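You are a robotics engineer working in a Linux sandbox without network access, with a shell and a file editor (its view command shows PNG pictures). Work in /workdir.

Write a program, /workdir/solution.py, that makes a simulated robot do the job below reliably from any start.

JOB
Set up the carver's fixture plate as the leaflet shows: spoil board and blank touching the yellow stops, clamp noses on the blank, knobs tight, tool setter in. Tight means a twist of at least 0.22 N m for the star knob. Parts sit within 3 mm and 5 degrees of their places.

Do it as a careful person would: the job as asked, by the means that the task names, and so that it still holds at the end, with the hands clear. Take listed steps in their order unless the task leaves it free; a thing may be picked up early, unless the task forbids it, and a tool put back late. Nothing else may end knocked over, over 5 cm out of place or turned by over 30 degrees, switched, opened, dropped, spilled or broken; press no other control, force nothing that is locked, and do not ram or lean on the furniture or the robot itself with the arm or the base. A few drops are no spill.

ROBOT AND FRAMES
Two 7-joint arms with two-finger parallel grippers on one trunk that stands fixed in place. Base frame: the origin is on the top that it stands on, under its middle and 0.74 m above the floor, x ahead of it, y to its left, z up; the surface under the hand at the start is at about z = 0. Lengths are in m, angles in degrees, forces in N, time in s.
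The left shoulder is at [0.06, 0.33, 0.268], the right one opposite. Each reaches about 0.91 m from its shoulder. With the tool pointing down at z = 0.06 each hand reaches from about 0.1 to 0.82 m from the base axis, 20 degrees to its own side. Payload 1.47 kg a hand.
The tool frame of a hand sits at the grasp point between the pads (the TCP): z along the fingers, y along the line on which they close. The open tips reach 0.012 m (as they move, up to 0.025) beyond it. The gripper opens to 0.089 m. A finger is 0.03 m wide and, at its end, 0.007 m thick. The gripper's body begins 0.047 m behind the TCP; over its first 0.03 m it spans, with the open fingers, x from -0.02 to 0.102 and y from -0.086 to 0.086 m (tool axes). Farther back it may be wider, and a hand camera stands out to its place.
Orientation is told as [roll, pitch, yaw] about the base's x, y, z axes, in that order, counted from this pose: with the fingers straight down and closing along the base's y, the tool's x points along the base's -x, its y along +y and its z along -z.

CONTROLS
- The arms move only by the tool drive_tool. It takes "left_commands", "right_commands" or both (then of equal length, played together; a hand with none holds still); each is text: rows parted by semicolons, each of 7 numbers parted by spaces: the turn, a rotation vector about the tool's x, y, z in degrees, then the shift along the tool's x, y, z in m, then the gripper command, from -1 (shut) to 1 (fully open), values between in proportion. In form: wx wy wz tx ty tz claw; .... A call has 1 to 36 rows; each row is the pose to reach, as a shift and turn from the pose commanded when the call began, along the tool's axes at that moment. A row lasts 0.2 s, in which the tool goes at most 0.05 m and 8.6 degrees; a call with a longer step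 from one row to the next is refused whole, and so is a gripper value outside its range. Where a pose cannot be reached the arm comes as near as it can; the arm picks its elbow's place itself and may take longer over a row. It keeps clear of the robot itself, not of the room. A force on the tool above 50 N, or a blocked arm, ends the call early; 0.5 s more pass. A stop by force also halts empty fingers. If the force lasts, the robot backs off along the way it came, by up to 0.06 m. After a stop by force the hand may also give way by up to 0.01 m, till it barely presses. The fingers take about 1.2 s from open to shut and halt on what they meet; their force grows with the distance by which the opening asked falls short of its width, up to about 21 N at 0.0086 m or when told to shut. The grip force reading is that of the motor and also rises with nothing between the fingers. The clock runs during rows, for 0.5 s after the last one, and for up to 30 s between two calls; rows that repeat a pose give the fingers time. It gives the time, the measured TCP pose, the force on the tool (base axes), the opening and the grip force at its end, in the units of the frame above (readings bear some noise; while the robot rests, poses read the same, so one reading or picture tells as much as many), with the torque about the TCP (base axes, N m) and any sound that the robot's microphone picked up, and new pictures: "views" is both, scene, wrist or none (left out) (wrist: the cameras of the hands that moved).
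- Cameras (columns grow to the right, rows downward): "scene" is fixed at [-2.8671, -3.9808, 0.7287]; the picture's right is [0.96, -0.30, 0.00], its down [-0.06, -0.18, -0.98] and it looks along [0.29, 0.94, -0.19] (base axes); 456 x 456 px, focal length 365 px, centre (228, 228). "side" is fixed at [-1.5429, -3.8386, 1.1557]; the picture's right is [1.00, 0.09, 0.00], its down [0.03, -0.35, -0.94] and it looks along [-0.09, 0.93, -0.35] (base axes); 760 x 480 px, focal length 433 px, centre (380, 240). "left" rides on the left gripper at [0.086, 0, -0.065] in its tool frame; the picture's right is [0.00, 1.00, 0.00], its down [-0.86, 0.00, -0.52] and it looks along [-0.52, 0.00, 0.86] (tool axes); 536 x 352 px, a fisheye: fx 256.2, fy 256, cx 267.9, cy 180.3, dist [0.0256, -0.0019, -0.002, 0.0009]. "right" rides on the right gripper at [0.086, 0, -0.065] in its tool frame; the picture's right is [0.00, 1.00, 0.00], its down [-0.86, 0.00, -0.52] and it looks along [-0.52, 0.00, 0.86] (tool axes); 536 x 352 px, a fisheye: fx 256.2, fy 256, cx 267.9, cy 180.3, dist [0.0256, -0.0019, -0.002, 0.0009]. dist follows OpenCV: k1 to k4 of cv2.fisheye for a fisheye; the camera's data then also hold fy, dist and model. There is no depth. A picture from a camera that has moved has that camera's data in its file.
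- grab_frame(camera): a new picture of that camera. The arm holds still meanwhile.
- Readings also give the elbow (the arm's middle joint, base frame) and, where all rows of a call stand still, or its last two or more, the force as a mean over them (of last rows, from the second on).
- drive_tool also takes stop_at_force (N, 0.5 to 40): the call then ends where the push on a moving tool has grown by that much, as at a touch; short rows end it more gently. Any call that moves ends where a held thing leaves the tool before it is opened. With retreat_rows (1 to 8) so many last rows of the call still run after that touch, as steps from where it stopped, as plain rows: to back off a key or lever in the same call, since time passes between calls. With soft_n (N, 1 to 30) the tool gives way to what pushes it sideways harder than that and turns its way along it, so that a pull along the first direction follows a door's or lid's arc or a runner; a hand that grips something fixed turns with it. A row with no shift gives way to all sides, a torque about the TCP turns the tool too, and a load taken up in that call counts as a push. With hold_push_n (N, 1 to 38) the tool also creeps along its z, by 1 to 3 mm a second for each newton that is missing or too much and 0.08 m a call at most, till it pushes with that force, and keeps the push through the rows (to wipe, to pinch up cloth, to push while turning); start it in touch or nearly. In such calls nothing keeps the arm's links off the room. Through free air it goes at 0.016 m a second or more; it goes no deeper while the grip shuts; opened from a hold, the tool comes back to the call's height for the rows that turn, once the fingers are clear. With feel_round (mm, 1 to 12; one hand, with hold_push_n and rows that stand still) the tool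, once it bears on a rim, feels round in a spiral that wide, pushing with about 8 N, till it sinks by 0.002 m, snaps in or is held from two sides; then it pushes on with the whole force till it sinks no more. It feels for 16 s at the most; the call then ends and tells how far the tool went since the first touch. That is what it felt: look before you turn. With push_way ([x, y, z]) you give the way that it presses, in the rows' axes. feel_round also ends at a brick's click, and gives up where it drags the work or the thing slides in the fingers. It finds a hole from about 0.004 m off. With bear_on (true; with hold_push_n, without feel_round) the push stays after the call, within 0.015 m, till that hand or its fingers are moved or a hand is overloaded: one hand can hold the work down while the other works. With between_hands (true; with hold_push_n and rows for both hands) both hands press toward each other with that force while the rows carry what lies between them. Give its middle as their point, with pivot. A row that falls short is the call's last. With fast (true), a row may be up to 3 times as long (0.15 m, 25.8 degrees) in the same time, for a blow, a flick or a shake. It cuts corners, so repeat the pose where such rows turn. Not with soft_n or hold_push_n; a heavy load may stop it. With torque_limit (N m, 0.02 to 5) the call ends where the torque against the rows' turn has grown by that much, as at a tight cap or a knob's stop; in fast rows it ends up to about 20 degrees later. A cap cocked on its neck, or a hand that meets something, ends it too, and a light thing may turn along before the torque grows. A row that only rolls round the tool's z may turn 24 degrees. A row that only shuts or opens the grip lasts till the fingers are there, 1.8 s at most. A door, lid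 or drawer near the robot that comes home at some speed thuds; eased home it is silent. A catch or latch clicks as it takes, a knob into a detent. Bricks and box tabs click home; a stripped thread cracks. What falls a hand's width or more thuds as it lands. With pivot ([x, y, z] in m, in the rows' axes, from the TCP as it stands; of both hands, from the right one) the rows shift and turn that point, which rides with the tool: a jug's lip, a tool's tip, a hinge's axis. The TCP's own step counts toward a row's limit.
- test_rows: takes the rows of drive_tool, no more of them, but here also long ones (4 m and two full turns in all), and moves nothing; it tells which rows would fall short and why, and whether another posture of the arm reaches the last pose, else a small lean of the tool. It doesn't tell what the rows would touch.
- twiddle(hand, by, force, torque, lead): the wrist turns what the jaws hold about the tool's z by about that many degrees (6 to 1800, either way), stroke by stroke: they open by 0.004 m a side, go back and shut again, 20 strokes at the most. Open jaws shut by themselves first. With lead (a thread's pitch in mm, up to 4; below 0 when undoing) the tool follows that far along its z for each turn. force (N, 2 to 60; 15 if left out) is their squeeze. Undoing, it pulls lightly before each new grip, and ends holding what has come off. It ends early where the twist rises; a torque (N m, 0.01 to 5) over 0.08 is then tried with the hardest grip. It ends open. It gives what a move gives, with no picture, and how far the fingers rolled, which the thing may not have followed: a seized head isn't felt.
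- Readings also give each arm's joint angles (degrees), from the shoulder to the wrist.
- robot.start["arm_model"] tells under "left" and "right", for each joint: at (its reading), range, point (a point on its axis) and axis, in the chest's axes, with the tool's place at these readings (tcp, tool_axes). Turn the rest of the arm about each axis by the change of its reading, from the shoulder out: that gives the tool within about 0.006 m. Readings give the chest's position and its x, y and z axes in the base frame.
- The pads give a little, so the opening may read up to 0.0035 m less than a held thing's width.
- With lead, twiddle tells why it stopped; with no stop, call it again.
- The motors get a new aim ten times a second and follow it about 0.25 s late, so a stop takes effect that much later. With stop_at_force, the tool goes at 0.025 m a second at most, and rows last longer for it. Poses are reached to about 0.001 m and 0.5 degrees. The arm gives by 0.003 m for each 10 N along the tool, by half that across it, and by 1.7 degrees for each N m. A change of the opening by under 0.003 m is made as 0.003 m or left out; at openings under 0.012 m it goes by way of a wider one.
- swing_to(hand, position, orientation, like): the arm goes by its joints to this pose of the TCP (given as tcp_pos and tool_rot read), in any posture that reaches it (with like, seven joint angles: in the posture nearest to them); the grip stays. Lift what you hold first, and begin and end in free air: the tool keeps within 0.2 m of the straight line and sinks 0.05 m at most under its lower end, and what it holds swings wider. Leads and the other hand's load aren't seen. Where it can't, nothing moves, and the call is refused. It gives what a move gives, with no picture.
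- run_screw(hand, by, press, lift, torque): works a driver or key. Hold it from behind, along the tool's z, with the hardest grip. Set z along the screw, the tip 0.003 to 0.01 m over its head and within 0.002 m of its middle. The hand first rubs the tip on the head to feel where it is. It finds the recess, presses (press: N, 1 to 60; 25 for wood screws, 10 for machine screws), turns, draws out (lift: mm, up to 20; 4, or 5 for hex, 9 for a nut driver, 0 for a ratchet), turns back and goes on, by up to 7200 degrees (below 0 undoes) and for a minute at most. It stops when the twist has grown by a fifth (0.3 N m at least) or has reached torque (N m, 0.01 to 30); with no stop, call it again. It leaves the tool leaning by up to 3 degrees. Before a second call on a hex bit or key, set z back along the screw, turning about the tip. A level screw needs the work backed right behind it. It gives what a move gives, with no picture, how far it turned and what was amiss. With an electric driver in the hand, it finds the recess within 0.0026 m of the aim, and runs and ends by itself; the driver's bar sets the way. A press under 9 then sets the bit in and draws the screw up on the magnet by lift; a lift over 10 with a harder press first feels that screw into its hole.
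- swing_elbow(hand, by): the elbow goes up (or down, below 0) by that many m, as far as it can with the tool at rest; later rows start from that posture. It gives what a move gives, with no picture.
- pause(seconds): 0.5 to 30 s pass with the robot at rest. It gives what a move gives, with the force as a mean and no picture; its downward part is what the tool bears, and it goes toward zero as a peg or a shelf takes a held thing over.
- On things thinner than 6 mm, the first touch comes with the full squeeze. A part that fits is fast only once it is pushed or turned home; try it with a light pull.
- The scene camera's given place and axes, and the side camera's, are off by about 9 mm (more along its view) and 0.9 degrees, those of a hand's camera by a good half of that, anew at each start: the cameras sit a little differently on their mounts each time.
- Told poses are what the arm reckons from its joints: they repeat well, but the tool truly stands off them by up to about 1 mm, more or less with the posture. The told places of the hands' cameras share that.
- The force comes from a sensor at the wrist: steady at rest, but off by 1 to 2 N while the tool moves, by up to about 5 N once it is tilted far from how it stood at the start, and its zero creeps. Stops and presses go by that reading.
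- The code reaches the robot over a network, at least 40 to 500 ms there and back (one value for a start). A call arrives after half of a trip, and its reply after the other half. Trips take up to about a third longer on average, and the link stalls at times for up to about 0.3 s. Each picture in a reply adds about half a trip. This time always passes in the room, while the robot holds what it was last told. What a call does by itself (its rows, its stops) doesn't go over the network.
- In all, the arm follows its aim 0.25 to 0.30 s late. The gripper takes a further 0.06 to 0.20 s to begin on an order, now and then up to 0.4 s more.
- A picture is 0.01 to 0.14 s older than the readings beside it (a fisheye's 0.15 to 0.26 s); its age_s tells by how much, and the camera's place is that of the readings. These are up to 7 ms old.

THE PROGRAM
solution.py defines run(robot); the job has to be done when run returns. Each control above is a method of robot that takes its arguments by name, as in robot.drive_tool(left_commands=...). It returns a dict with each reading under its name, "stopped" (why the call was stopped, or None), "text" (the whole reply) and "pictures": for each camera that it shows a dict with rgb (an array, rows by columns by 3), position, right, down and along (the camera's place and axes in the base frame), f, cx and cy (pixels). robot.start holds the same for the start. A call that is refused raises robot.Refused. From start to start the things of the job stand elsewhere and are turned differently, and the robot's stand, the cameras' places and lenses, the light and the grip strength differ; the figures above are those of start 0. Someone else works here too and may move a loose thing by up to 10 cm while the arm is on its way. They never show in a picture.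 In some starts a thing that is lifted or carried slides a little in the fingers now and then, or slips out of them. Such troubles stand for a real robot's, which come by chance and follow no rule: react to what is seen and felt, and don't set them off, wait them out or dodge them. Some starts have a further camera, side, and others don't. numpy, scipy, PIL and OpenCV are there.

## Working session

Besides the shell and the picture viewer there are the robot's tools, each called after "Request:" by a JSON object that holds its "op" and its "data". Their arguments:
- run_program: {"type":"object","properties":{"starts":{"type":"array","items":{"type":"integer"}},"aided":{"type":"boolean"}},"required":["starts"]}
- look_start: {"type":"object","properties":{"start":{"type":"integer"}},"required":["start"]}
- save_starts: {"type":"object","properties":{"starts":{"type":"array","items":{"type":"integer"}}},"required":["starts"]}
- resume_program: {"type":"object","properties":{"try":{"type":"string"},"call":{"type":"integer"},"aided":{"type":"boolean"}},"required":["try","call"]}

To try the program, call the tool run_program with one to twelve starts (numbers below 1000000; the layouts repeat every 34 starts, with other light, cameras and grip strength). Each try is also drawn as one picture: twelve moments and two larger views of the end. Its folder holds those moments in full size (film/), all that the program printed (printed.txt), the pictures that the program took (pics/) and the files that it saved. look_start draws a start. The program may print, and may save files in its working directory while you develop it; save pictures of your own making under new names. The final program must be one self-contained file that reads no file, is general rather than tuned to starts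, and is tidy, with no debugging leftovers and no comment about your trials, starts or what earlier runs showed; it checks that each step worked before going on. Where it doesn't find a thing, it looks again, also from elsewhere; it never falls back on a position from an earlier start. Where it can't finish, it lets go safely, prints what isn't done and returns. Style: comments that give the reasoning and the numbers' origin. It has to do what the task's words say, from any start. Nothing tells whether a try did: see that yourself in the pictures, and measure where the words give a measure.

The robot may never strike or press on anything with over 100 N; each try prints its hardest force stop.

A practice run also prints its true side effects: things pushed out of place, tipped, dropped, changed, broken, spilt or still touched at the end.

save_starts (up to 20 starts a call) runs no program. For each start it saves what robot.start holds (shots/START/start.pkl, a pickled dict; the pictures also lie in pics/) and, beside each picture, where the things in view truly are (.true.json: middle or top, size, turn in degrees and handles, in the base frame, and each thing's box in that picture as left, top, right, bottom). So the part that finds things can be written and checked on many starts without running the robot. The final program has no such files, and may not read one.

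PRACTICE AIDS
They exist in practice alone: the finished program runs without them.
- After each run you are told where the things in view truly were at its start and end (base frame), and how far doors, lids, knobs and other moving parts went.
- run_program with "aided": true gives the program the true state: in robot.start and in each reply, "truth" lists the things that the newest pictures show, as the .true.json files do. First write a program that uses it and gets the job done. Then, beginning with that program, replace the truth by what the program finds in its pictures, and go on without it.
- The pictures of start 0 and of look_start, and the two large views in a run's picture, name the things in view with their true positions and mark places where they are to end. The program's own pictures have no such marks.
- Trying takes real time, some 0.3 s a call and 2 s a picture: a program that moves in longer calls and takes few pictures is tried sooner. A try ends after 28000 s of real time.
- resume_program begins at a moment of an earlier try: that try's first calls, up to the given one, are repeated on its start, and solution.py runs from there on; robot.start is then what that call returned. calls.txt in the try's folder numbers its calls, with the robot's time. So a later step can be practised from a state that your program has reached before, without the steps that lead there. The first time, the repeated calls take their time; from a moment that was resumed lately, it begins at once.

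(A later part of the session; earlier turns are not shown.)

Request:
{"op": "run_program", "data": {"starts": [33,1,3,4,5,6], "aided": true}}

```text
start 33: the program ran to its end; ended at 1622 s after 672 calls; force stops 0; side effects: none; picture: runs/026_start33/film.png
truly, at the start (base frame, m): yellow stop middle [0.563, 0.42, 0.018], turned 31.0 degrees; red heel post middle [0.321, 0.536, 0.021], turned 82.0 degrees; blue strap clamp middle [0.201, -0.126, 0.005], turned -1.0 degrees; yellow stop middle [0.536, 0.365, 0.008], turned -94.0 degrees; red heel post middle [0.365, 0.517, 0.021], turned -172.0 degrees; blue strap clamp middle [0.17, -0.02, 0.005], turned 127.0 degrees; yellow stop middle [0.498, 0.247, 0.018], turned -126.0 degrees; red heel post middle [0.259, 0.306, 0.021], turned -90.0 degrees; blue strap clamp middle [0.161, 0.158, 0.005], turned 164.0 degrees; spoil board middle [0.206, 0.403, 0.005], turned 170.0 degrees; thick carving blank middle [0.349, 0.398, 0.009], turned -92.0 degrees; green tool setter middle [0.356, -0.135, 0.016], turned -84.0 degrees; star knob middle [0.2, -0.269, 0.012], turned 4.0 degrees; star knob middle [0.486, 0.165, 0.012], turned 73.0 degrees; star knob middle [0.282, -0.103, 0.012], turned -34.0 degrees; leaflet middle [0.627, 0.068, 0.133], turned -90.0 degrees
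truly, at the end (base frame, m): yellow stop middle [0.37, 0.048, 0.023], turned -177.0 degrees; red heel post middle [0.421, 0.098, 0.026], turned 128.0 degrees; blue strap clamp middle [0.274, 0.05, 0.051], turned -90.0 degrees; yellow stop middle [0.37, 0.148, 0.023], turned -169.0 degrees; red heel post middle [0.245, 0.146, 0.026], turned 160.0 degrees; blue strap clamp middle [0.393, 0.098, 0.051], turned 90.0 degrees; red heel post middle [0.245, 0.05, 0.026], turned -20.0 degrees; blue strap clamp middle [0.274, 0.147, 0.051], turned -90.0 degrees; spoil board middle [0.334, 0.099, 0.023], turned -90.0 degrees; thick carving blank middle [0.334, 0.098, 0.037], turned 90.0 degrees; green tool setter middle [0.356, -0.135, 0.016], turned -84.0 degrees; star knob middle [0.137, -0.309, 0.012], turned 180.0 degrees; star knob middle [0.47, -0.012, 0.012], turned -32.0 degrees; star knob middle [0.383, 0.098, 0.067], turned 50.0 degrees
[43] !!! heard thud
TEST DROP yellow stop
yellow stop: test drop.
red heel post: the fingers did not close on it.
[276] !!! heard thud
TEST DROP red heel post
red heel post: test drop.
[360] !!! heard thud
red heel post: the right arm was stopped on its way: stopped (right hand): the held thing left the tool; the commanded pose is now the measured one.
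TEST DROP strap clamp
strap clamp: test drop.
[455] !!! heard thud
TEST DROP strap clamp
strap clamp: test drop.
[492] !!! heard thud
TEST DROP strap clamp
strap clamp: test drop.
[528] !!! heard thud
TEST DROP star knob
star knob: test drop.
[570] !!! heard thud
TEST DROP star knob
star knob: test drop.
star knob: no hand can get at it.
star knob: no hand can get at it.
star knob: no hand can get at it.
star knob: no hand can get at it.
star knob: no hand can get at it.
star knob: no hand can get at it.
star knob: no hand can get at it.
star knob: no hand can get at it.
star knob: no hand can get at it.
star knob: no hand can get at it.
star knob: it is no longer where it was.
star knob: no hand can get at it.
star knob: no hand can get at it.
Giving up: the star knob could not be put in its place.
Not done: star knob, star knob, tool setter.
calls 673 cpu 146

start 1: the program ran to its end; ended at 1469 s after 729 calls; force stops 0; side effects: none; picture: runs/026_start1/film.png
truly, at the start (base frame, m): yellow stop middle [0.196, 0.233, 0.008], turned 89.0 degrees; red heel post middle [0.521, 0.29, 0.021], turned -87.0 degrees; blue strap clamp middle [0.346, -0.371, 0.005], turned -26.0 degrees; yellow stop middle [0.456, 0.158, 0.018], turned -63.0 degrees; red heel post middle [0.081, 0.175, 0.021], turned 96.0 degrees; blue strap clamp middle [0.13, -0.034, 0.005], turned -20.0 degrees; yellow stop middle [0.495, 0.149, 0.018], turned -52.0 degrees; red heel post middle [0.472, 0.003, 0.021], turned -142.0 degrees; blue strap clamp middle [0.448, -0.235, 0.005], turned 148.0 degrees; spoil board middle [0.27, 0.275, 0.005], turned -90.0 degrees; thick carving blank middle [0.356, 0.272, 0.009], turned -92.0 degrees; green tool setter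 middle [0.517, -0.429, 0.016], turned 91.0 degrees; star knob middle [0.474, -0.079, 0.012], turned 124.0 degrees; star knob middle [0.359, -0.25, 0.012], turned 33.0 degrees; star knob middle [0.161, -0.295, 0.012], turned 38.0 degrees; drilled post block middle [0.453, 0.273, 0.01], turned -90.0 degrees
truly, at the end (base frame, m): yellow stop middle [0.37, 0.048, 0.023], turned -147.0 degrees; red heel post middle [0.245, -0.05, 0.026], turned 109.0 degrees; blue strap clamp middle [0.392, -0.002, 0.051], turned 90.0 degrees; yellow stop middle [0.37, -0.052, 0.023], turned -168.0 degrees; blue strap clamp middle [0.118, -0.003, 0.005], turned -12.0 degrees; yellow stop middle [0.333, 0.097, 0.023], turned -45.0 degrees; red heel post middle [0.245, 0.046, 0.026], turned 25.0 degrees; blue strap clamp middle [0.274, 0.046, 0.051], turned -90.0 degrees; spoil board middle [0.334, -0.002, 0.023], turned -90.0 degrees; thick carving blank middle [0.334, -0.002, 0.037], turned -90.0 degrees; green tool setter middle [0.517, -0.429, 0.016], turned 91.0 degrees; star knob middle [0.474, -0.079, 0.012], turned 124.0 degrees; star knob middle [0.359, -0.25, 0.012], turned 33.0 degrees; star knob middle [0.161, -0.295, 0.012], turned 38.0 degrees
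[68] !!! heard thud
TEST DROP yellow stop
yellow stop: test drop.
yellow stop: it had to be dragged into the open.
[366] !!! heard thud
TEST DROP red heel post
red heel post: test drop.
red heel post: no hand can get at it.
red heel post: it had to be dragged into the open.
red heel post: it had to be dragged into the open.
TEST DROP strap clamp
strap clamp: test drop.
[555] !!! heard thud
TEST DROP strap clamp
strap clamp: test drop.
strap clamp: it lies the other way up.
[582] REFUSED swing_to it found no way there; nothing moved
[626] REFUSED swing_to it found no way there; nothing moved
strap clamp: swing_to was refused: it found no way there; nothing moved.
strap clamp: no hand can get at it.
strap clamp: no hand can get at it.
strap clamp: no hand can get at it.
strap clamp: no hand can get at it.
strap clamp: no hand can get at it.
strap clamp: no hand can get at it.
strap clamp: no hand can get at it.
strap clamp: no hand can get at it.
strap clamp: no hand can get at it.
strap clamp: no hand can get at it.
strap clamp: no hand can get at it.
strap clamp: no hand can get at it.
strap clamp: no hand can get at it.
strap clamp: no hand can get at it.
Giving up: the strap clamp could not be put in its place.
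Not done: strap clamp, star knob, star knob, star knob, tool setter.
calls 730 cpu 252

start 3: the program ran to its end; ended at 887 s after 430 calls; force stops 0; side effects: none; picture: runs/026_start3/film.png
truly, at the start (base frame, m): yellow stop middle [0.068, 0.175, 0.018], turned -4.0 degrees; red heel post middle [0.523, 0.398, 0.021], turned -47.0 degrees; blue strap clamp middle [0.469, -0.39, 0.005], turned 156.0 degrees; yellow stop middle [0.411, 0.471, 0.018], turned 143.0 degrees; red heel post middle [0.257, 0.355, 0.021], turned 49.0 degrees; blue strap clamp middle [0.37, -0.266, 0.005], turned 118.0 degrees; yellow stop middle [0.201, 0.242, 0.018], turned 28.0 degrees; red heel post middle [0.513, 0.129, 0.021], turned 4.0 degrees; blue strap clamp middle [0.046, -0.144, 0.005], turned -74.0 degrees; spoil board middle [0.258, 0.257, 0.005], turned -89.0 degrees; thick carving blank middle [0.341, 0.313, 0.009], turned -90.0 degrees; green tool setter middle [0.29, -0.226, 0.016], turned -86.0 degrees; star knob middle [0.334, -0.391, 0.012], turned -2.0 degrees; star knob middle [0.453, -0.258, 0.012], turned 88.0 degrees; star knob middle [0.223, -0.252, 0.012], turned -95.0 degrees; drilled post block middle [0.453, 0.273, 0.01], turned -90.0 degrees
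truly, at the end (base frame, m): yellow stop middle [0.369, 0.048, 0.023], turned 2.0 degrees; red heel post middle [0.523, 0.398, 0.021], turned -47.0 degrees; blue strap clamp middle [0.469, -0.39, 0.005], turned 156.0 degrees; yellow stop middle [0.52, 0.48, 0.008], turned 120.0 degrees; red heel post middle [0.257, 0.355, 0.021], turned 49.0 degrees; blue strap clamp middle [0.37, -0.266, 0.005], turned 118.0 degrees; yellow stop middle [0.333, 0.097, 0.023], turned 64.0 degrees; red heel post middle [0.513, 0.129, 0.021], turned 4.0 degrees; blue strap clamp middle [0.046, -0.144, 0.005], turned -74.0 degrees; spoil board middle [0.258, 0.257, 0.005], turned -89.0 degrees; thick carving blank middle [0.341, 0.313, 0.009], turned -90.0 degrees; green tool setter middle [0.29, -0.226, 0.016], turned -86.0 degrees; star knob middle [0.334, -0.391, 0.012], turned -2.0 degrees; star knob middle [0.453, -0.258, 0.012], turned 88.0 degrees; star knob middle [0.223, -0.252, 0.012], turned -95.0 degrees
[42] !!! heard thud
TEST DROP yellow stop
yellow stop: test drop.
Giving up: the yellow stop could not be put in its place.
Not done: yellow stop, spoil board, blank, red heel post, red heel post, red heel post, strap clamp, strap clamp, strap clamp, star knob, star knob, star knob, tool setter.
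calls 431 cpu 86

start 4: the program ran to its end; ended at 2126 s after 752 calls; force stops 0; side effects: none; picture: runs/026_start4/film.png
truly, at the start (base frame, m): yellow stop middle [0.548, 0.063, 0.018], turned -154.0 degrees; red heel post middle [0.655, 0.131, 0.021], turned 87.0 degrees; blue strap clamp middle [0.437, -0.309, 0.005], turned 57.0 degrees; yellow stop middle [0.478, -0.004, 0.018], turned -26.0 degrees; red heel post middle [0.472, -0.059, 0.021], turned -170.0 degrees; blue strap clamp middle [0.374, -0.427, 0.005], turned -168.0 degrees; yellow stop middle [0.587, 0.095, 0.018], turned -123.0 degrees; red heel post middle [0.248, 0.139, 0.021], turned -121.0 degrees; blue strap clamp middle [0.31, -0.301, 0.005], turned 118.0 degrees; spoil board middle [0.116, 0.136, 0.005], turned -128.0 degrees; thick carving blank middle [0.347, 0.173, 0.009], turned -85.0 degrees; green tool setter middle [0.21, -0.448, 0.016], turned 65.0 degrees; star knob middle [0.171, -0.033, 0.012], turned 109.0 degrees; star knob middle [0.422, -0.522, 0.012], turned 63.0 degrees; star knob middle [0.188, -0.247, 0.012], turned -52.0 degrees; drilled post block middle [0.453, 0.173, 0.01], turned -90.0 degrees
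truly, at the end (base frame, m): blue strap clamp middle [0.392, -0.102, 0.051], turned 90.0 degrees; blue strap clamp middle [0.274, -0.054, 0.051], turned -90.0 degrees; yellow stop middle [0.37, -0.052, 0.023], turned -114.0 degrees; blue strap clamp middle [0.274, -0.151, 0.051], turned -91.0 degrees; spoil board middle [0.334, -0.101, 0.023], turned 90.0 degrees; thick carving blank middle [0.334, -0.102, 0.037], turned -90.0 degrees; green tool setter middle [0.402, -0.209, 0.026], turned 154.0 degrees; star knob middle [0.283, -0.15, 0.067], turned -60.0 degrees; star knob middle [0.383, -0.102, 0.067], turned -53.0 degrees; star knob middle [0.283, -0.054, 0.067], turned 137.0 degrees
[49] !!! heard thud
TEST DROP yellow stop
yellow stop: test drop.
[106] !!! heard thud
TEST DROP red heel post
yellow stop: test drop.
[125] REFUSED swing_to it found no way there; nothing moved
yellow stop: no hand can get at it.
yellow stop: it had to be dragged into the open.
[374] !!! heard thud
TEST DROP strap clamp
strap clamp: test drop.
[454] REFUSED swing_to it found no way there; nothing moved
[496] !!! heard thud
TEST DROP star knob
star knob: test drop.
[537] !!! heard thud
TEST DROP star knob
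star knob: test drop.
star knob: it does not sit in the fingers as planned.
star knob: it does not sit in the fingers as planned.
star knob: it does not sit in the fingers as planned.
[663] !!! heard thud
TEST DROP star knob
star knob: test drop.
[720] !!! heard thud
TEST DROP tool setter
tool setter: test drop.
The fixture is set up.
calls 753 cpu 111

start 5: the program ran to its end; ended at 1871 s after 922 calls; force stops 0; side effects: none; picture: runs/026_start5/film.png
truly, at the start (base frame, m): yellow stop middle [0.625, 0.459, 0.018], turned 171.0 degrees; red heel post middle [0.274, 0.592, 0.021], turned 77.0 degrees; blue strap clamp middle [0.365, 0.004, 0.005], turned 139.0 degrees; yellow stop middle [0.286, 0.388, 0.018], turned -77.0 degrees; red heel post middle [0.502, 0.616, 0.021], turned -141.0 degrees; blue strap clamp middle [0.489, -0.104, 0.005], turned -52.0 degrees; yellow stop middle [0.292, 0.487, 0.018], turned -137.0 degrees; red heel post middle [0.489, 0.323, 0.021], turned -8.0 degrees; blue strap clamp middle [0.301, -0.11, 0.005], turned 40.0 degrees; spoil board middle [0.171, 0.531, 0.005], turned 109.0 degrees; thick carving blank middle [0.351, 0.451, 0.009], turned -88.0 degrees; green tool setter middle [0.485, 0.01, 0.016], turned 172.0 degrees; star knob middle [0.131, 0.06, 0.012], turned -3.0 degrees; star knob middle [0.341, -0.182, 0.012], turned -5.0 degrees; star knob middle [0.201, -0.22, 0.012], turned 7.0 degrees; leaflet middle [0.629, 0.207, 0.133], turned -89.0 degrees
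truly, at the end (base frame, m): red heel post middle [0.245, 0.15, 0.026], turned 20.0 degrees; blue strap clamp middle [0.393, 0.198, 0.051], turned 90.0 degrees; yellow stop middle [0.37, 0.248, 0.023], turned -39.0 degrees; red heel post middle [0.245, 0.246, 0.026], turned -61.0 degrees; blue strap clamp middle [0.274, 0.246, 0.051], turned -90.0 degrees; yellow stop middle [0.37, 0.148, 0.023], turned -129.0 degrees; red heel post middle [0.421, 0.198, 0.026], turned 29.0 degrees; blue strap clamp middle [0.274, 0.15, 0.051], turned -90.0 degrees; spoil board middle [0.334, 0.199, 0.023], turned 90.0 degrees; thick carving blank middle [0.334, 0.198, 0.037], turned -90.0 degrees; green tool setter middle [0.358, -0.024, 0.016], turned 93.0 degrees; star knob middle [0.259, -0.082, 0.017], turned 30.0 degrees; star knob middle [0.383, 0.198, 0.067], turned -175.0 degrees; star knob middle [0.004, -0.262, 0.016], turned -147.0 degrees
[45] !!! heard thud
TEST DROP yellow stop
yellow stop: test drop.
[227] !!! heard thud
TEST DROP red heel post
red heel post: test drop.
red heel post: the fingers did not close on it.
TEST DROP strap clamp
strap clamp: test drop.
TEST DROP strap clamp
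strap clamp: test drop.
strap clamp: it lies the other way up.
[564] !!! heard thud
TEST DROP star knob
star knob: test drop.
[603] !!! heard thud
TEST DROP star knob
star knob: test drop.
star knob: it does not sit in the fingers as planned.
star knob: it does not sit in the fingers as planned.
star knob: there is no room to set it down as it is held.
star knob: it does not sit in the fingers as planned.
Giving up: the star knob could not be put in its place.
Not done: star knob, star knob, tool setter.
calls 923 cpu 154

start 6: the program ran to its end; ended at 1939 s after 797 calls; force stops 0; side effects: none; picture: runs/026_start6/film.png
truly, at the start (base frame, m): yellow stop middle [0.174, 0.247, 0.018], turned 16.0 degrees; red heel post middle [0.476, 0.3, 0.021], turned 48.0 degrees; blue strap clamp middle [0.525, -0.173, 0.005], turned -96.0 degrees; yellow stop middle [0.532, 0.575, 0.018], turned -29.0 degrees; red heel post middle [0.61, 0.441, 0.021], turned -145.0 degrees; blue strap clamp middle [0.145, -0.034, 0.005], turned -143.0 degrees; yellow stop middle [0.225, 0.542, 0.018], turned 14.0 degrees; red heel post middle [0.265, 0.588, 0.021], turned -178.0 degrees; blue strap clamp middle [0.152, 0.055, 0.005], turned 105.0 degrees; spoil board middle [0.134, 0.511, 0.005], turned 99.0 degrees; thick carving blank middle [0.346, 0.487, 0.009], turned -90.0 degrees; green tool setter middle [0.31, -0.169, 0.016], turned -71.0 degrees; star knob middle [0.29, -0.107, 0.012], turned -9.0 degrees; star knob middle [0.277, -0.234, 0.012], turned 109.0 degrees; star knob middle [0.478, -0.241, 0.012], turned 169.0 degrees; leaflet middle [0.615, 0.147, 0.133], turned -93.0 degrees
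truly, at the end (base frame, m): yellow stop middle [0.37, 0.248, 0.023], turned 56.0 degrees; red heel post middle [0.244, 0.246, 0.026], turned 120.0 degrees; blue strap clamp middle [0.274, 0.246, 0.051], turned -90.0 degrees; yellow stop middle [0.37, 0.148, 0.023], turned 110.0 degrees; red heel post middle [0.421, 0.198, 0.026], turned 65.0 degrees; blue strap clamp middle [0.275, 0.15, 0.051], turned -90.0 degrees; red heel post middle [0.245, 0.15, 0.026], turned -68.0 degrees; blue strap clamp middle [0.393, 0.199, 0.051], turned 90.0 degrees; spoil board middle [0.334, 0.199, 0.023], turned 90.0 degrees; thick carving blank middle [0.334, 0.198, 0.037], turned 90.0 degrees; green tool setter middle [0.403, 0.09, 0.026], turned -56.0 degrees; star knob middle [0.283, 0.246, 0.067], turned -42.0 degrees; star knob middle [0.283, 0.15, 0.067], turned -148.0 degrees; star knob middle [0.383, 0.198, 0.067], turned -63.0 degrees
[43] !!! heard thud
TEST DROP yellow stop
yellow stop: test drop.
yellow stop: it does not go in.
[166] REFUSED swing_to it found no way there; nothing moved
[297] !!! heard thud
TEST DROP red heel post
red heel post: test drop.
[460] !!! heard thud
TEST DROP strap clamp
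strap clamp: test drop.
[515] !!! heard thud
TEST DROP star knob
star knob: test drop.
[554] !!! heard thud
TEST DROP star knob
star knob: test drop.
star knob: it does not sit in the fingers as planned.
star knob: it does not sit in the fingers as planned.
star knob: it does not sit in the fingers as planned.
star knob: it does not sit in the fingers as planned.
star knob: there is no room to set it down as it is held.
[772] !!! heard thud
TEST DROP tool setter
tool setter: test drop.
The fixture is set up.
calls 798 cpu 97
```

```bash
cd /workdir; grep -v "in hand\|check" runs/026_start3/dev.txt | cut -c1-230 | tail -52
```

```text
[59]    picked TRUE err [  0.7   1.1 -14.9] lean 0/1
[63] plate [0.336 0.106 0.034]
[66] insert [0. 0. 0.] [-0.27 -0.15 -1.43] [-0.6 -1.1  2.6]
[82] grip yellow stop left tilt 30 open 0.0159 at [0.069 0.175 0.018] fit [-1.46  0.2  -0.05] 0.1016 0.86192626 0.84263355 q [67, -15, 6, 167, 14, 57, 11]
[84]    picked TRUE err [  0.6   0.2 -15.5] lean 0/0
[86] plate [ 0.091  0.168 -0.139]
[89] insert [0. 0. 0.] [-0.162 -0.302 -0.462] [ 0.3 -0.5  0.3]
[106] grip yellow stop left tilt 0 open 0.0157 at [0.375 0.479 0.008] fit [ 0.633  0.171 -0.1  ] 0.3699 0.82440054 0.7894253 q [-60, 2, 32, 155, -2, 23, -49]
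[108]    picked TRUE err [  0.2  -0.3 -15. ] lean 90/89
[115] lay by -0.2011 [0.443 0.458 0.116]
[127] grip yellow stop left tilt 0 open 0.0359 at [0.436 0.456 0.008] fit [0.132 0.041 0.063] 0.1794 0.8244357 0.8947931 q [-22, 10, 3, 144, -1, 26, -77]
[129]    picked TRUE err [ -0.4  -0.4 -15. ] lean 90/90
[134] lay by 0.181 [0.436 0.456 0.008]
[151] grip yellow stop left tilt 0 open 0.0157 at [0.52  0.478 0.008] fit [ 0.99  0.04 -0.05] 0.5173 0.82317924 0.7325796 q [-17, 20, 0, 128, -1, 32, 12]
[153]    picked TRUE err [ -0.1  -0.7 -15.2] lean 90/90
[160] lay by -0.4529 [0.443 0.459 0.116]
[175] grip yellow stop left tilt 0 open 0.0359 at [0.436 0.456 0.008] fit [ 0.365 -0.028  0.046] 0.2339 0.83302885 0.88874334 q [-18, 10, 0, 144, 0, 26, -78]
[177]    picked TRUE err [  0.2  -0.1 -13.9] lean 90/90
[182] lay by -0.2278 [0.436 0.456 0.008]
[199] grip yellow stop left tilt 0 open 0.0157 at [0.52  0.479 0.008] fit [ 0.588  0.063 -0.076] 0.4878 0.8246229 0.7301604 q [-17, 20, -1, 128, 0, 32, 13]
[201]    picked TRUE err [  0.8  -0.1 -14.8] lean 90/90
[208] lay by 0.0657 [0.443 0.46  0.115]
[223] grip yellow stop left tilt 0 open 0.0359 at [0.436 0.456 0.008] fit [ 0.159 -0.005  0.03 ] 0.1372 0.8341709 0.9014927 q [-18, 10, -1, 144, 0, 26, -78]
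[225]    picked TRUE err [ -0.1  -0.1 -16.2] lean 90/90
[230] lay by -0.1205 [0.436 0.456 0.008]
[247] grip yellow stop left tilt 0 open 0.0157 at [0.52  0.478 0.008] fit [ 1.53  0.13 -0.05] 0.5201 0.8269096 0.7330486 q [-16, 20, -2, 128, 2, 32, 11]
[249]    picked TRUE err [  0.6  -0.8 -14.8] lean 90/90
[256] lay by 0.6262 [0.443 0.46  0.115]
[271] grip yellow stop left tilt 0 open 0.0359 at [0.437 0.456 0.008] fit [0.426 0.056 0.004] 0.2854 0.82691616 0.8938298 q [-17, 10, -1, 144, 0, 26, -77]
[273]    picked TRUE err [  0.6  -0.1 -15. ] lean 90/90
[278] lay by -0.005 [0.437 0.456 0.008]
[295] grip yellow stop left tilt 0 open 0.0157 at [0.521 0.478 0.008] fit [ 0.93  0.15 -0.07] 0.4765 0.82783103 0.72954357 q [-18, 20, 1, 128, -1, 31, 12]
[297]    picked TRUE err [  0.1  -0.1 -15.2] lean 91/90
[304] lay by 0.2123 [0.443 0.459 0.116]
[319] grip yellow stop left tilt 0 open 0.0359 at [0.437 0.456 0.008] fit [-0.146  0.029  0.032] 0.2024 0.83212996 0.88910383 q [-21, 10, 2, 144, 0, 26, -79]
[321]    picked TRUE err [  0.7  -0.2 -15. ] lean 90/90
[326] lay by 0.1852 [0.437 0.456 0.008]
[343] grip yellow stop left tilt 0 open 0.0157 at [0.52  0.478 0.008] fit [ 0.339 -0.034 -0.077] 0.5307 0.82535213 0.725914 q [-14, 20, -4, 128, 2, 32, 12]
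[345]    picked TRUE err [  0.4  -0.  -14.8] lean 90/90
[352] lay by -0.4552 [0.443 0.46  0.116]
[367] grip yellow stop left tilt 0 open 0.0359 at [0.437 0.456 0.008] fit [0.085 0.021 0.051] 0.1308 0.8327963 0.8929664 q [-17, 10, -2, 144, 1, 26, -78]
[369]    picked TRUE err [ -0.8  -0.2 -15.2] lean 90/90
[374] lay by -0.2061 [0.436 0.456 0.008]
[391] grip yellow stop left tilt 0 open 0.0157 at [0.521 0.478 0.008] fit [ 0.466  0.108 -0.079] 0.4611 0.82761085 0.72897017 q [-16, 20, -1, 128, 1, 32, 11]
[393]    picked TRUE err [  0.7  -0.2 -15. ] lean 90/90
[400] lay by 0.0943 [0.443 0.459 0.116]
[415] grip yellow stop left tilt 0 open 0.0359 at [0.436 0.456 0.008] fit [ 1.13 -0.    0.04] 0.3011 0.8231751 0.87859905 q [-15, 10, -3, 145, 2, 26, -79]
[417]    picked TRUE err [  0.5   0.3 -14.1] lean 90/90
[422] lay by 0.1154 [0.437 0.455 0.009]
Giving up: the yellow stop could not be put in its place.
Not done: yellow stop, spoil board, blank, red heel post, red heel post, red heel post, strap clamp, strap clamp, strap clamp, star knob, star knob, star knob, tool setter.
calls 431 cpu 86
```

```bash
cd /workdir && grep -v "check" runs/026_start5/dev.txt | cut -c1-230 | sed -n '/TEST DROP star/,$p'; echo; grep -v "check" runs/026_start6/dev.txt | cut -c1-230 | sed -n '/TEST DROP star/,$p'
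```

```text
TEST DROP star knob
star knob: test drop.
[577] grip star knob left tilt 0 open 0.032 at [ 0.342 -0.182  0.012] fit [ 0.099  0.185 -0.014] 0.1541 0.86941135 0.5759579 q [61, 36, 0, 100, 0, 44, 56]
[579]    picked TRUE err [  0.7   0.5 -15.5] lean 0/0
[581] in hand [0.101 0.09  0.093] -0.76 0.1299 0.137 
[581] plate [-0.263  0.106 -0.214]
[584] knob on stud [0.27 0.44 7.03] [-0.1 -0.3  0.2]
[585] twiddle [0.27 0.34 2.93] 900.0 None [57, -12, -36, 152, -12, 38, -73]
[586] twiddle [-0.03  0.64 -1.17] 1800.0 None [58, -11, -37, 153, -13, 36, -74]
[587] twiddle [-0.13  0.34 -2.37] 2023.0 the twist at the wrist rose to the torque asked for [60, -12, -38, 153, -14, 36, -81]
[599] grip star knob left tilt 0 open 0.032 at [ 0.202 -0.22   0.012] fit [ 0.364  0.135 -0.013] 0.1633 0.87005967 0.86479765 q [81, 33, -6, 105, 4, 41, -41]
[601]    picked TRUE err [  0.2   0.6 -14.6] lean 0/0
[603] !!! heard thud
TEST DROP star knob
star knob: test drop.
[619] grip star knob left tilt 30 open 0.0343 at [0.117 0.075 0.016] fit [-2.96  0.37  0.03] 0.74 0.9245179 0.59704757 q [67, 2, -1, 151, 21, 54, 19]
star knob: it does not sit in the fingers as planned.
[634] grip star knob left tilt 30 open 0.0343 at [0.117 0.074 0.017] fit [-1.54  0.01  0.03] 0.78 0.92950463 0.5995427 q [-38, -12, 105, 149, 33, 59, 9]
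star knob: it does not sit in the fingers as planned.
[650] grip star knob left tilt 60 open 0.0343 at [0.117 0.074 0.016] fit [-0.561  0.019  0.076] 0.5875 0.92099017 0.8373425 q [7, 42, 49, 128, -2, 77, -145]
[652]    picked TRUE err [  0.4   0.4 -15.1] lean 90/90
[654] in hand [ 2.65  0.05 -3.24] 1.66 0.6914 0.5681 SLID
[656] in hand [ 0.03  -0.002 -0.027] 0.0256 0.5824 0.5917 
[659] lay by 2.94 [ 0.321 -0.141  0.127]
[676] grip star knob left tilt 60 open 0.0343 at [ 0.31  -0.148  0.016] fit [ 0.85 -0.04 -0.05] 0.5574 0.91840863 0.8513248 q [-2, 66, 55, 98, 7, 58, -115]
[678]    picked TRUE err [ -7.5  -4.7 -14.9] lean 90/90
[681] in hand [-0.024 -0.013 -0.114] 0.2089 0.5817 0.569 
[684] lay by -1.85 [ 0.311 -0.149  0.016]
[697] grip star knob left tilt 60 open 0.032 at [ 0.261 -0.142  0.012] fit [1.16 0.08 0.02] 0.2779 0.9058626 0.6998117 q [-5, 64, 57, 111, 9, 48, -115]
[699]    picked TRUE err [  0.5   0.4 -14.7] lean 180/180
[702] in hand [-0.63  0.05 -0.8 ] 4.31 0.2496 0.2094 
[705] lay by -1.86 [ 0.261 -0.143  0.012]
[721] grip star knob left tilt 29 open 0.0325 at [ 0.331 -0.136  0.018] fit [ 0.286  0.098 -0.054] 0.315 0.91182834 0.40643567 q [46, 50, 14, 75, 2, 82, 26]
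[723]    picked TRUE err [ -8.7   5.9 -15.4] lean 89/90
[726] in hand [ 0.596  0.07  -0.331] 0.2579 0.2232 0.2295 
[729] lay by -2.52 [ 0.331 -0.136  0.018]
[751] grip star knob left tilt 60 open 0.032 at [ 0.153 -0.139  0.012] fit [1.47 0.04 0.03] 0.2814 0.90112805 0.6949899 q [21, 69, 53, 87, -4, 82, -123]
[753]    picked TRUE err [  0.5  -0.7 -13.1] lean 180/180
[756] in hand [-0.266  0.019 -0.524] 2.63 0.164 0.1317 
[759] lay by -1.76 [ 0.152 -0.139  0.013]
[773] grip star knob right tilt 0 open 0.032 at [ 0.198 -0.118  0.012] fit [-0.698  0.015 -0.033] 0.4525 0.8753986 0.9561723 q [57, -16, 0, 172, 1, 24, -64]
[775]    picked TRUE err [ -0.9   2.6 -21.4] lean 0/90
[777] in hand [2.11 0.03 4.9 ] 14.01 0.4881 0.2704 SLID
star knob: there is no room to set it down as it is held.
[779] in hand [ 3.32  0.07 -2.44] 4.13 0.3407 0.3055 
[782] lay by -3.04 [0.283 0.246 0.111]
[804] grip star knob left tilt 32 open 0.032 at [ 0.326 -0.138  0.018] fit [0.125 0.161 0.051] 0.4099 0.8990563 0.41245937 q [82, 34, -11, 106, -32, 53, -56]
[806]    picked TRUE err [  7.8   4.8 -15.1] lean 92/90
[809] in hand [0.14 0.07 0.86] 2.55 0.2039 0.1906 
[812] lay by -2.01 [ 0.325 -0.138  0.018]
[828] grip star knob left tilt 60 open 0.032 at [ 0.502 -0.157  0.012] fit [ 0.507  0.246 -0.011] 0.325 0.9142857 0.6227214 q [91, 68, -41, 75, -26, 57, 115]
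[830]    picked TRUE err [  1.4   1.2 -13.8] lean 180/180
[833] in hand [ 0.42 -0.04 -1.43] 2.48 0.1653 0.1191 
[836] lay by -1.86 [ 0.502 -0.157  0.012]
[860] grip star knob left tilt 33 open 0.0325 at [ 0.254 -0.073  0.019] fit [1.67 0.23 0.04] 0.4382 0.9163504 0.42073047 q [60, 38, 4, 95, 0, 79, 5]
[862]    picked TRUE err [ -5.1   8.6 -13.9] lean 92/90
[865] in hand [0.99 0.1  0.55] 2.32 0.2048 0.1784 
[868] lay by -2.11 [ 0.254 -0.074  0.018]
[884] grip star knob left tilt 60 open 0.032 at [ 0.519 -0.158  0.012] fit [ 0.88  0.15 -0.01] 0.326 0.91470486 0.62654805 q [87, 69, -38, 71, -29, 59, 116]
[886]    picked TRUE err [  1.4   0.2 -13.6] lean 180/180
[889] in hand [-0.06 -0.01 -1.18] 3.21 0.1849 0.1403 
[892] lay by -1.77 [ 0.519 -0.158  0.012]
[914] grip star knob left tilt 15 open 0.0328 at [ 0.254 -0.073  0.014] fit [ 6.25  0.08 -0.01] 0.6114 0.9143204 0.73597586 q [105, 13, -34, 147, 44, 10, -39]
star knob: it does not sit in the fingers as planned.
Giving up: the star knob could not be put in its place.
Not done: star knob, star knob, tool setter.
calls 923 cpu 154

TEST DROP star knob
star knob: test drop.
[528] grip star knob left tilt 0 open 0.0321 at [ 0.478 -0.242  0.012] fit [0.541 0.051 0.029] 0.1424 0.87107843 0.92424405 q [54, 65, -1, 48, 1, 67, -78]
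[530]    picked TRUE err [ -1.1   0.  -15.2] lean 0/0
[532] in hand [-0.375  0.084  0.54 ] -1.04 0.1137 0.0976 
[532] plate [-0.025  0.22   0.059]
[535] knob on stud [-0.23 -0.57  6.83] [-0.1 -0.7  1.4]
[536] twiddle [-0.33 -0.97  3.33] 900.0 None [19, -9, 3, 152, 0, 38, -98]
[537] twiddle [-0.63 -1.57  0.43] 1800.0 None [21, -9, 2, 152, 0, 37, -98]
[538] twiddle [-0.93 -1.47  0.33] 2000.0 the twist at the wrist rose to the torque asked for [22, -9, 1, 153, -1, 36, -109]
[550] grip star knob left tilt 0 open 0.0321 at [ 0.277 -0.235  0.012] fit [1.64 0.1  0.07] 0.1275 0.86355996 0.9265897 q [67, 40, 2, 94, -2, 46, -61]
[552]    picked TRUE err [ -0.1  -1.6 -13.5] lean 0/0
[554] !!! heard thud
TEST DROP star knob
star knob: test drop.
[567] grip star knob left tilt 15 open 0.0345 at [0.28  0.008 0.014] fit [-4.64  0.12  0.06] 0.72 0.9247121 0.9379149 q [64, 12, -4, 136, -13, 44, -31]
star knob: it does not sit in the fingers as planned.
[582] grip star knob left tilt 15 open 0.0345 at [0.279 0.008 0.014] fit [ 3.08 -0.03 -0.02] 0.83 0.9246519 0.9006718 q [60, 13, 0, 135, -14, 45, -30]
star knob: it does not sit in the fingers as planned.
[587] swing off by 45.1 deg
[592] swing off by 28.7 deg
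[597] grip star knob left tilt 15 open 0.0345 at [0.28  0.008 0.014] fit [-2.84  0.04  0.  ] 0.81 0.9226938 0.94171315 q [73, 13, -13, 136, -10, 43, -33]
star knob: it does not sit in the fingers as planned.
[602] swing off by 29.5 deg
[612] grip star knob left tilt 15 open 0.0345 at [0.28  0.009 0.014] fit [3.07 0.04 0.03] 0.78 0.9330587 0.88319796 q [112, 20, -52, 136, 8, 43, -47]
star knob: it does not sit in the fingers as planned.
[625] grip star knob left tilt 15 open 0.0345 at [0.28  0.009 0.014] fit [-0.502 -0.011  0.003] 0.3889 0.93424535 0.7641563 q [104, 17, -43, 136, 3, 43, 137]
[627]    picked TRUE err [ -0.2  -0.1 -15.5] lean 45/52
[629] in hand [ 0.606 -0.012 -0.194] 3.95 0.5378 0.2448 SLID
star knob: there is no room to set it down as it is held.
[631] in hand [-0.079  0.007 -0.058] -0.2177 0.3101 0.2744 
[634] lay by -1.85 [ 0.18  -0.121  0.118]
[646] grip star knob left tilt 0 open 0.0321 at [ 0.22  -0.085  0.012] fit [0.209 0.044 0.048] 0.1949 0.87669176 0.9403049 q [58, 16, 10, 134, -6, 30, 12]
[648]    picked TRUE err [  0.4  -0.3 -14.5] lean 0/0
[650] in hand [-0.196  0.078  0.158] -1.32 0.2507 0.2411 
[650] plate [-0.069 -0.232 -0.002]
[653] knob on stud [ 0.21 -0.17  6.99] [0.1 0.  1.1]
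[654] twiddle [-0.39 -0.07  3.79] 900.0 None [48, -42, -34, 172, -30, 48, -168]
[655] twiddle [-0.99  0.53  0.39] 1800.0 None [51, -42, -38, 172, -33, 48, -166]
[656] twiddle [-0.49  0.23 -0.71] 2042.0 the twist at the wrist rose to the torque asked for [20, -36, 1, 173, 0, 42, -20]
[677] grip star knob left tilt 60 open 0.0345 at [ 0.163 -0.275  0.016] fit [ 2.04 -0.02 -0.03] 0.6671 0.92214316 0.75581145 q [6, 79, 66, 113, -162, 16, 80]
[679]    picked TRUE err [ -1.2 -10.1 -15. ] lean 90/90
[682] in hand [-0.063 -0.013  0.323] 0.76 0.5894 0.5756 
[685] lay by -2.05 [ 0.164 -0.275  0.016]
[698] grip star knob left tilt 60 open 0.0324 at [ 0.321 -0.063  0.012] fit [ 0.467  0.09  -0.045] 0.252 0.9296943 0.7063703 q [-18, 66, 59, 109, 0, 58, -116]
[700]    picked TRUE err [  0.4  -0.7 -14.2] lean 180/180
[703] in hand [-0.42  0.02 -1.21] 5.79 0.186 0.1133 
[706] lay by -1.86 [ 0.321 -0.063  0.012]
[727] grip star knob right tilt 58 open 0.0321 at [ 0.261 -0.063  0.018] fit [-0.173  0.048 -0.014] 0.1398 0.8622754 0.8194548 q [114, 37, -37, 123, -18, 72, 146]
[729]    picked TRUE err [  0.3   0.2 -13.8] lean 88/90
[732] in hand [0.317 0.023 0.018] 1.74 0.1192 0.0415 
[735] lay by -1.96 [ 0.26  -0.063  0.018]
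[746] grip star knob right tilt 0 open 0.0321 at [ 0.221 -0.1    0.012] fit [-0.214  0.127  0.028] 0.1176 0.86953264 0.93781704 q [50, -10, 5, 167, 3, 23, -12]
[748]    picked TRUE err [  0.9   0.8 -15.4] lean 0/0
[750] in hand [-0.528  0.001  0.46 ] -1.34 0.1206 0.1046 
[750] plate [-0.049  0.013 -0.013]
[753] knob on stud [0.03 0.47 7.  ] [-0.7 -0.5  0.7]
[754] twiddle [-0.37  0.17  4.3 ] 900.0 None [82, 21, -17, 114, 8, 45, 135]
[755] twiddle [0.43 0.17 1.1 ] 1800.0 None [82, 22, -18, 114, 8, 45, 135]
[756] twiddle [ 0.228 -0.035 -0.102] 2033.0 the twist at the wrist rose to the torque asked for [70, 21, -5, 114, 1, 44, 32]
[768] grip tool setter right tilt 0 open 0.0321 at [ 0.31  -0.169  0.016] fit [-0.408 -0.355  0.153] 0.2572 0.8907388 0.811171 q [34, -8, -2, 164, 0, 24, 77]
[770]    picked TRUE err [ -0.3   0.3 -14.4] lean 0/0
[772] !!! heard thud
TEST DROP tool setter
tool setter: test drop.
[785] grip tool setter right tilt 0 open 0.0312 at [ 0.294 -0.172  0.016] fit [-0.074 -0.138  0.134] 0.258 0.8677536 0.8312519 q [39, -11, -6, 167, -3, 24, 115]
[787]    picked TRUE err [ -0.1   0.7 -14.4] lean 0/0
[789] in hand [ 2.47 -0.02 -1.11] 9.36 0.4255 0.3225 
[789] plate [-0.092  0.038 -0.014]
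[792] insert [0. 0. 0.] [ 0.417  0.477 -0.125] [ 0.1 -0.1  0.6]
The fixture is set up.
calls 798 cpu 97
```

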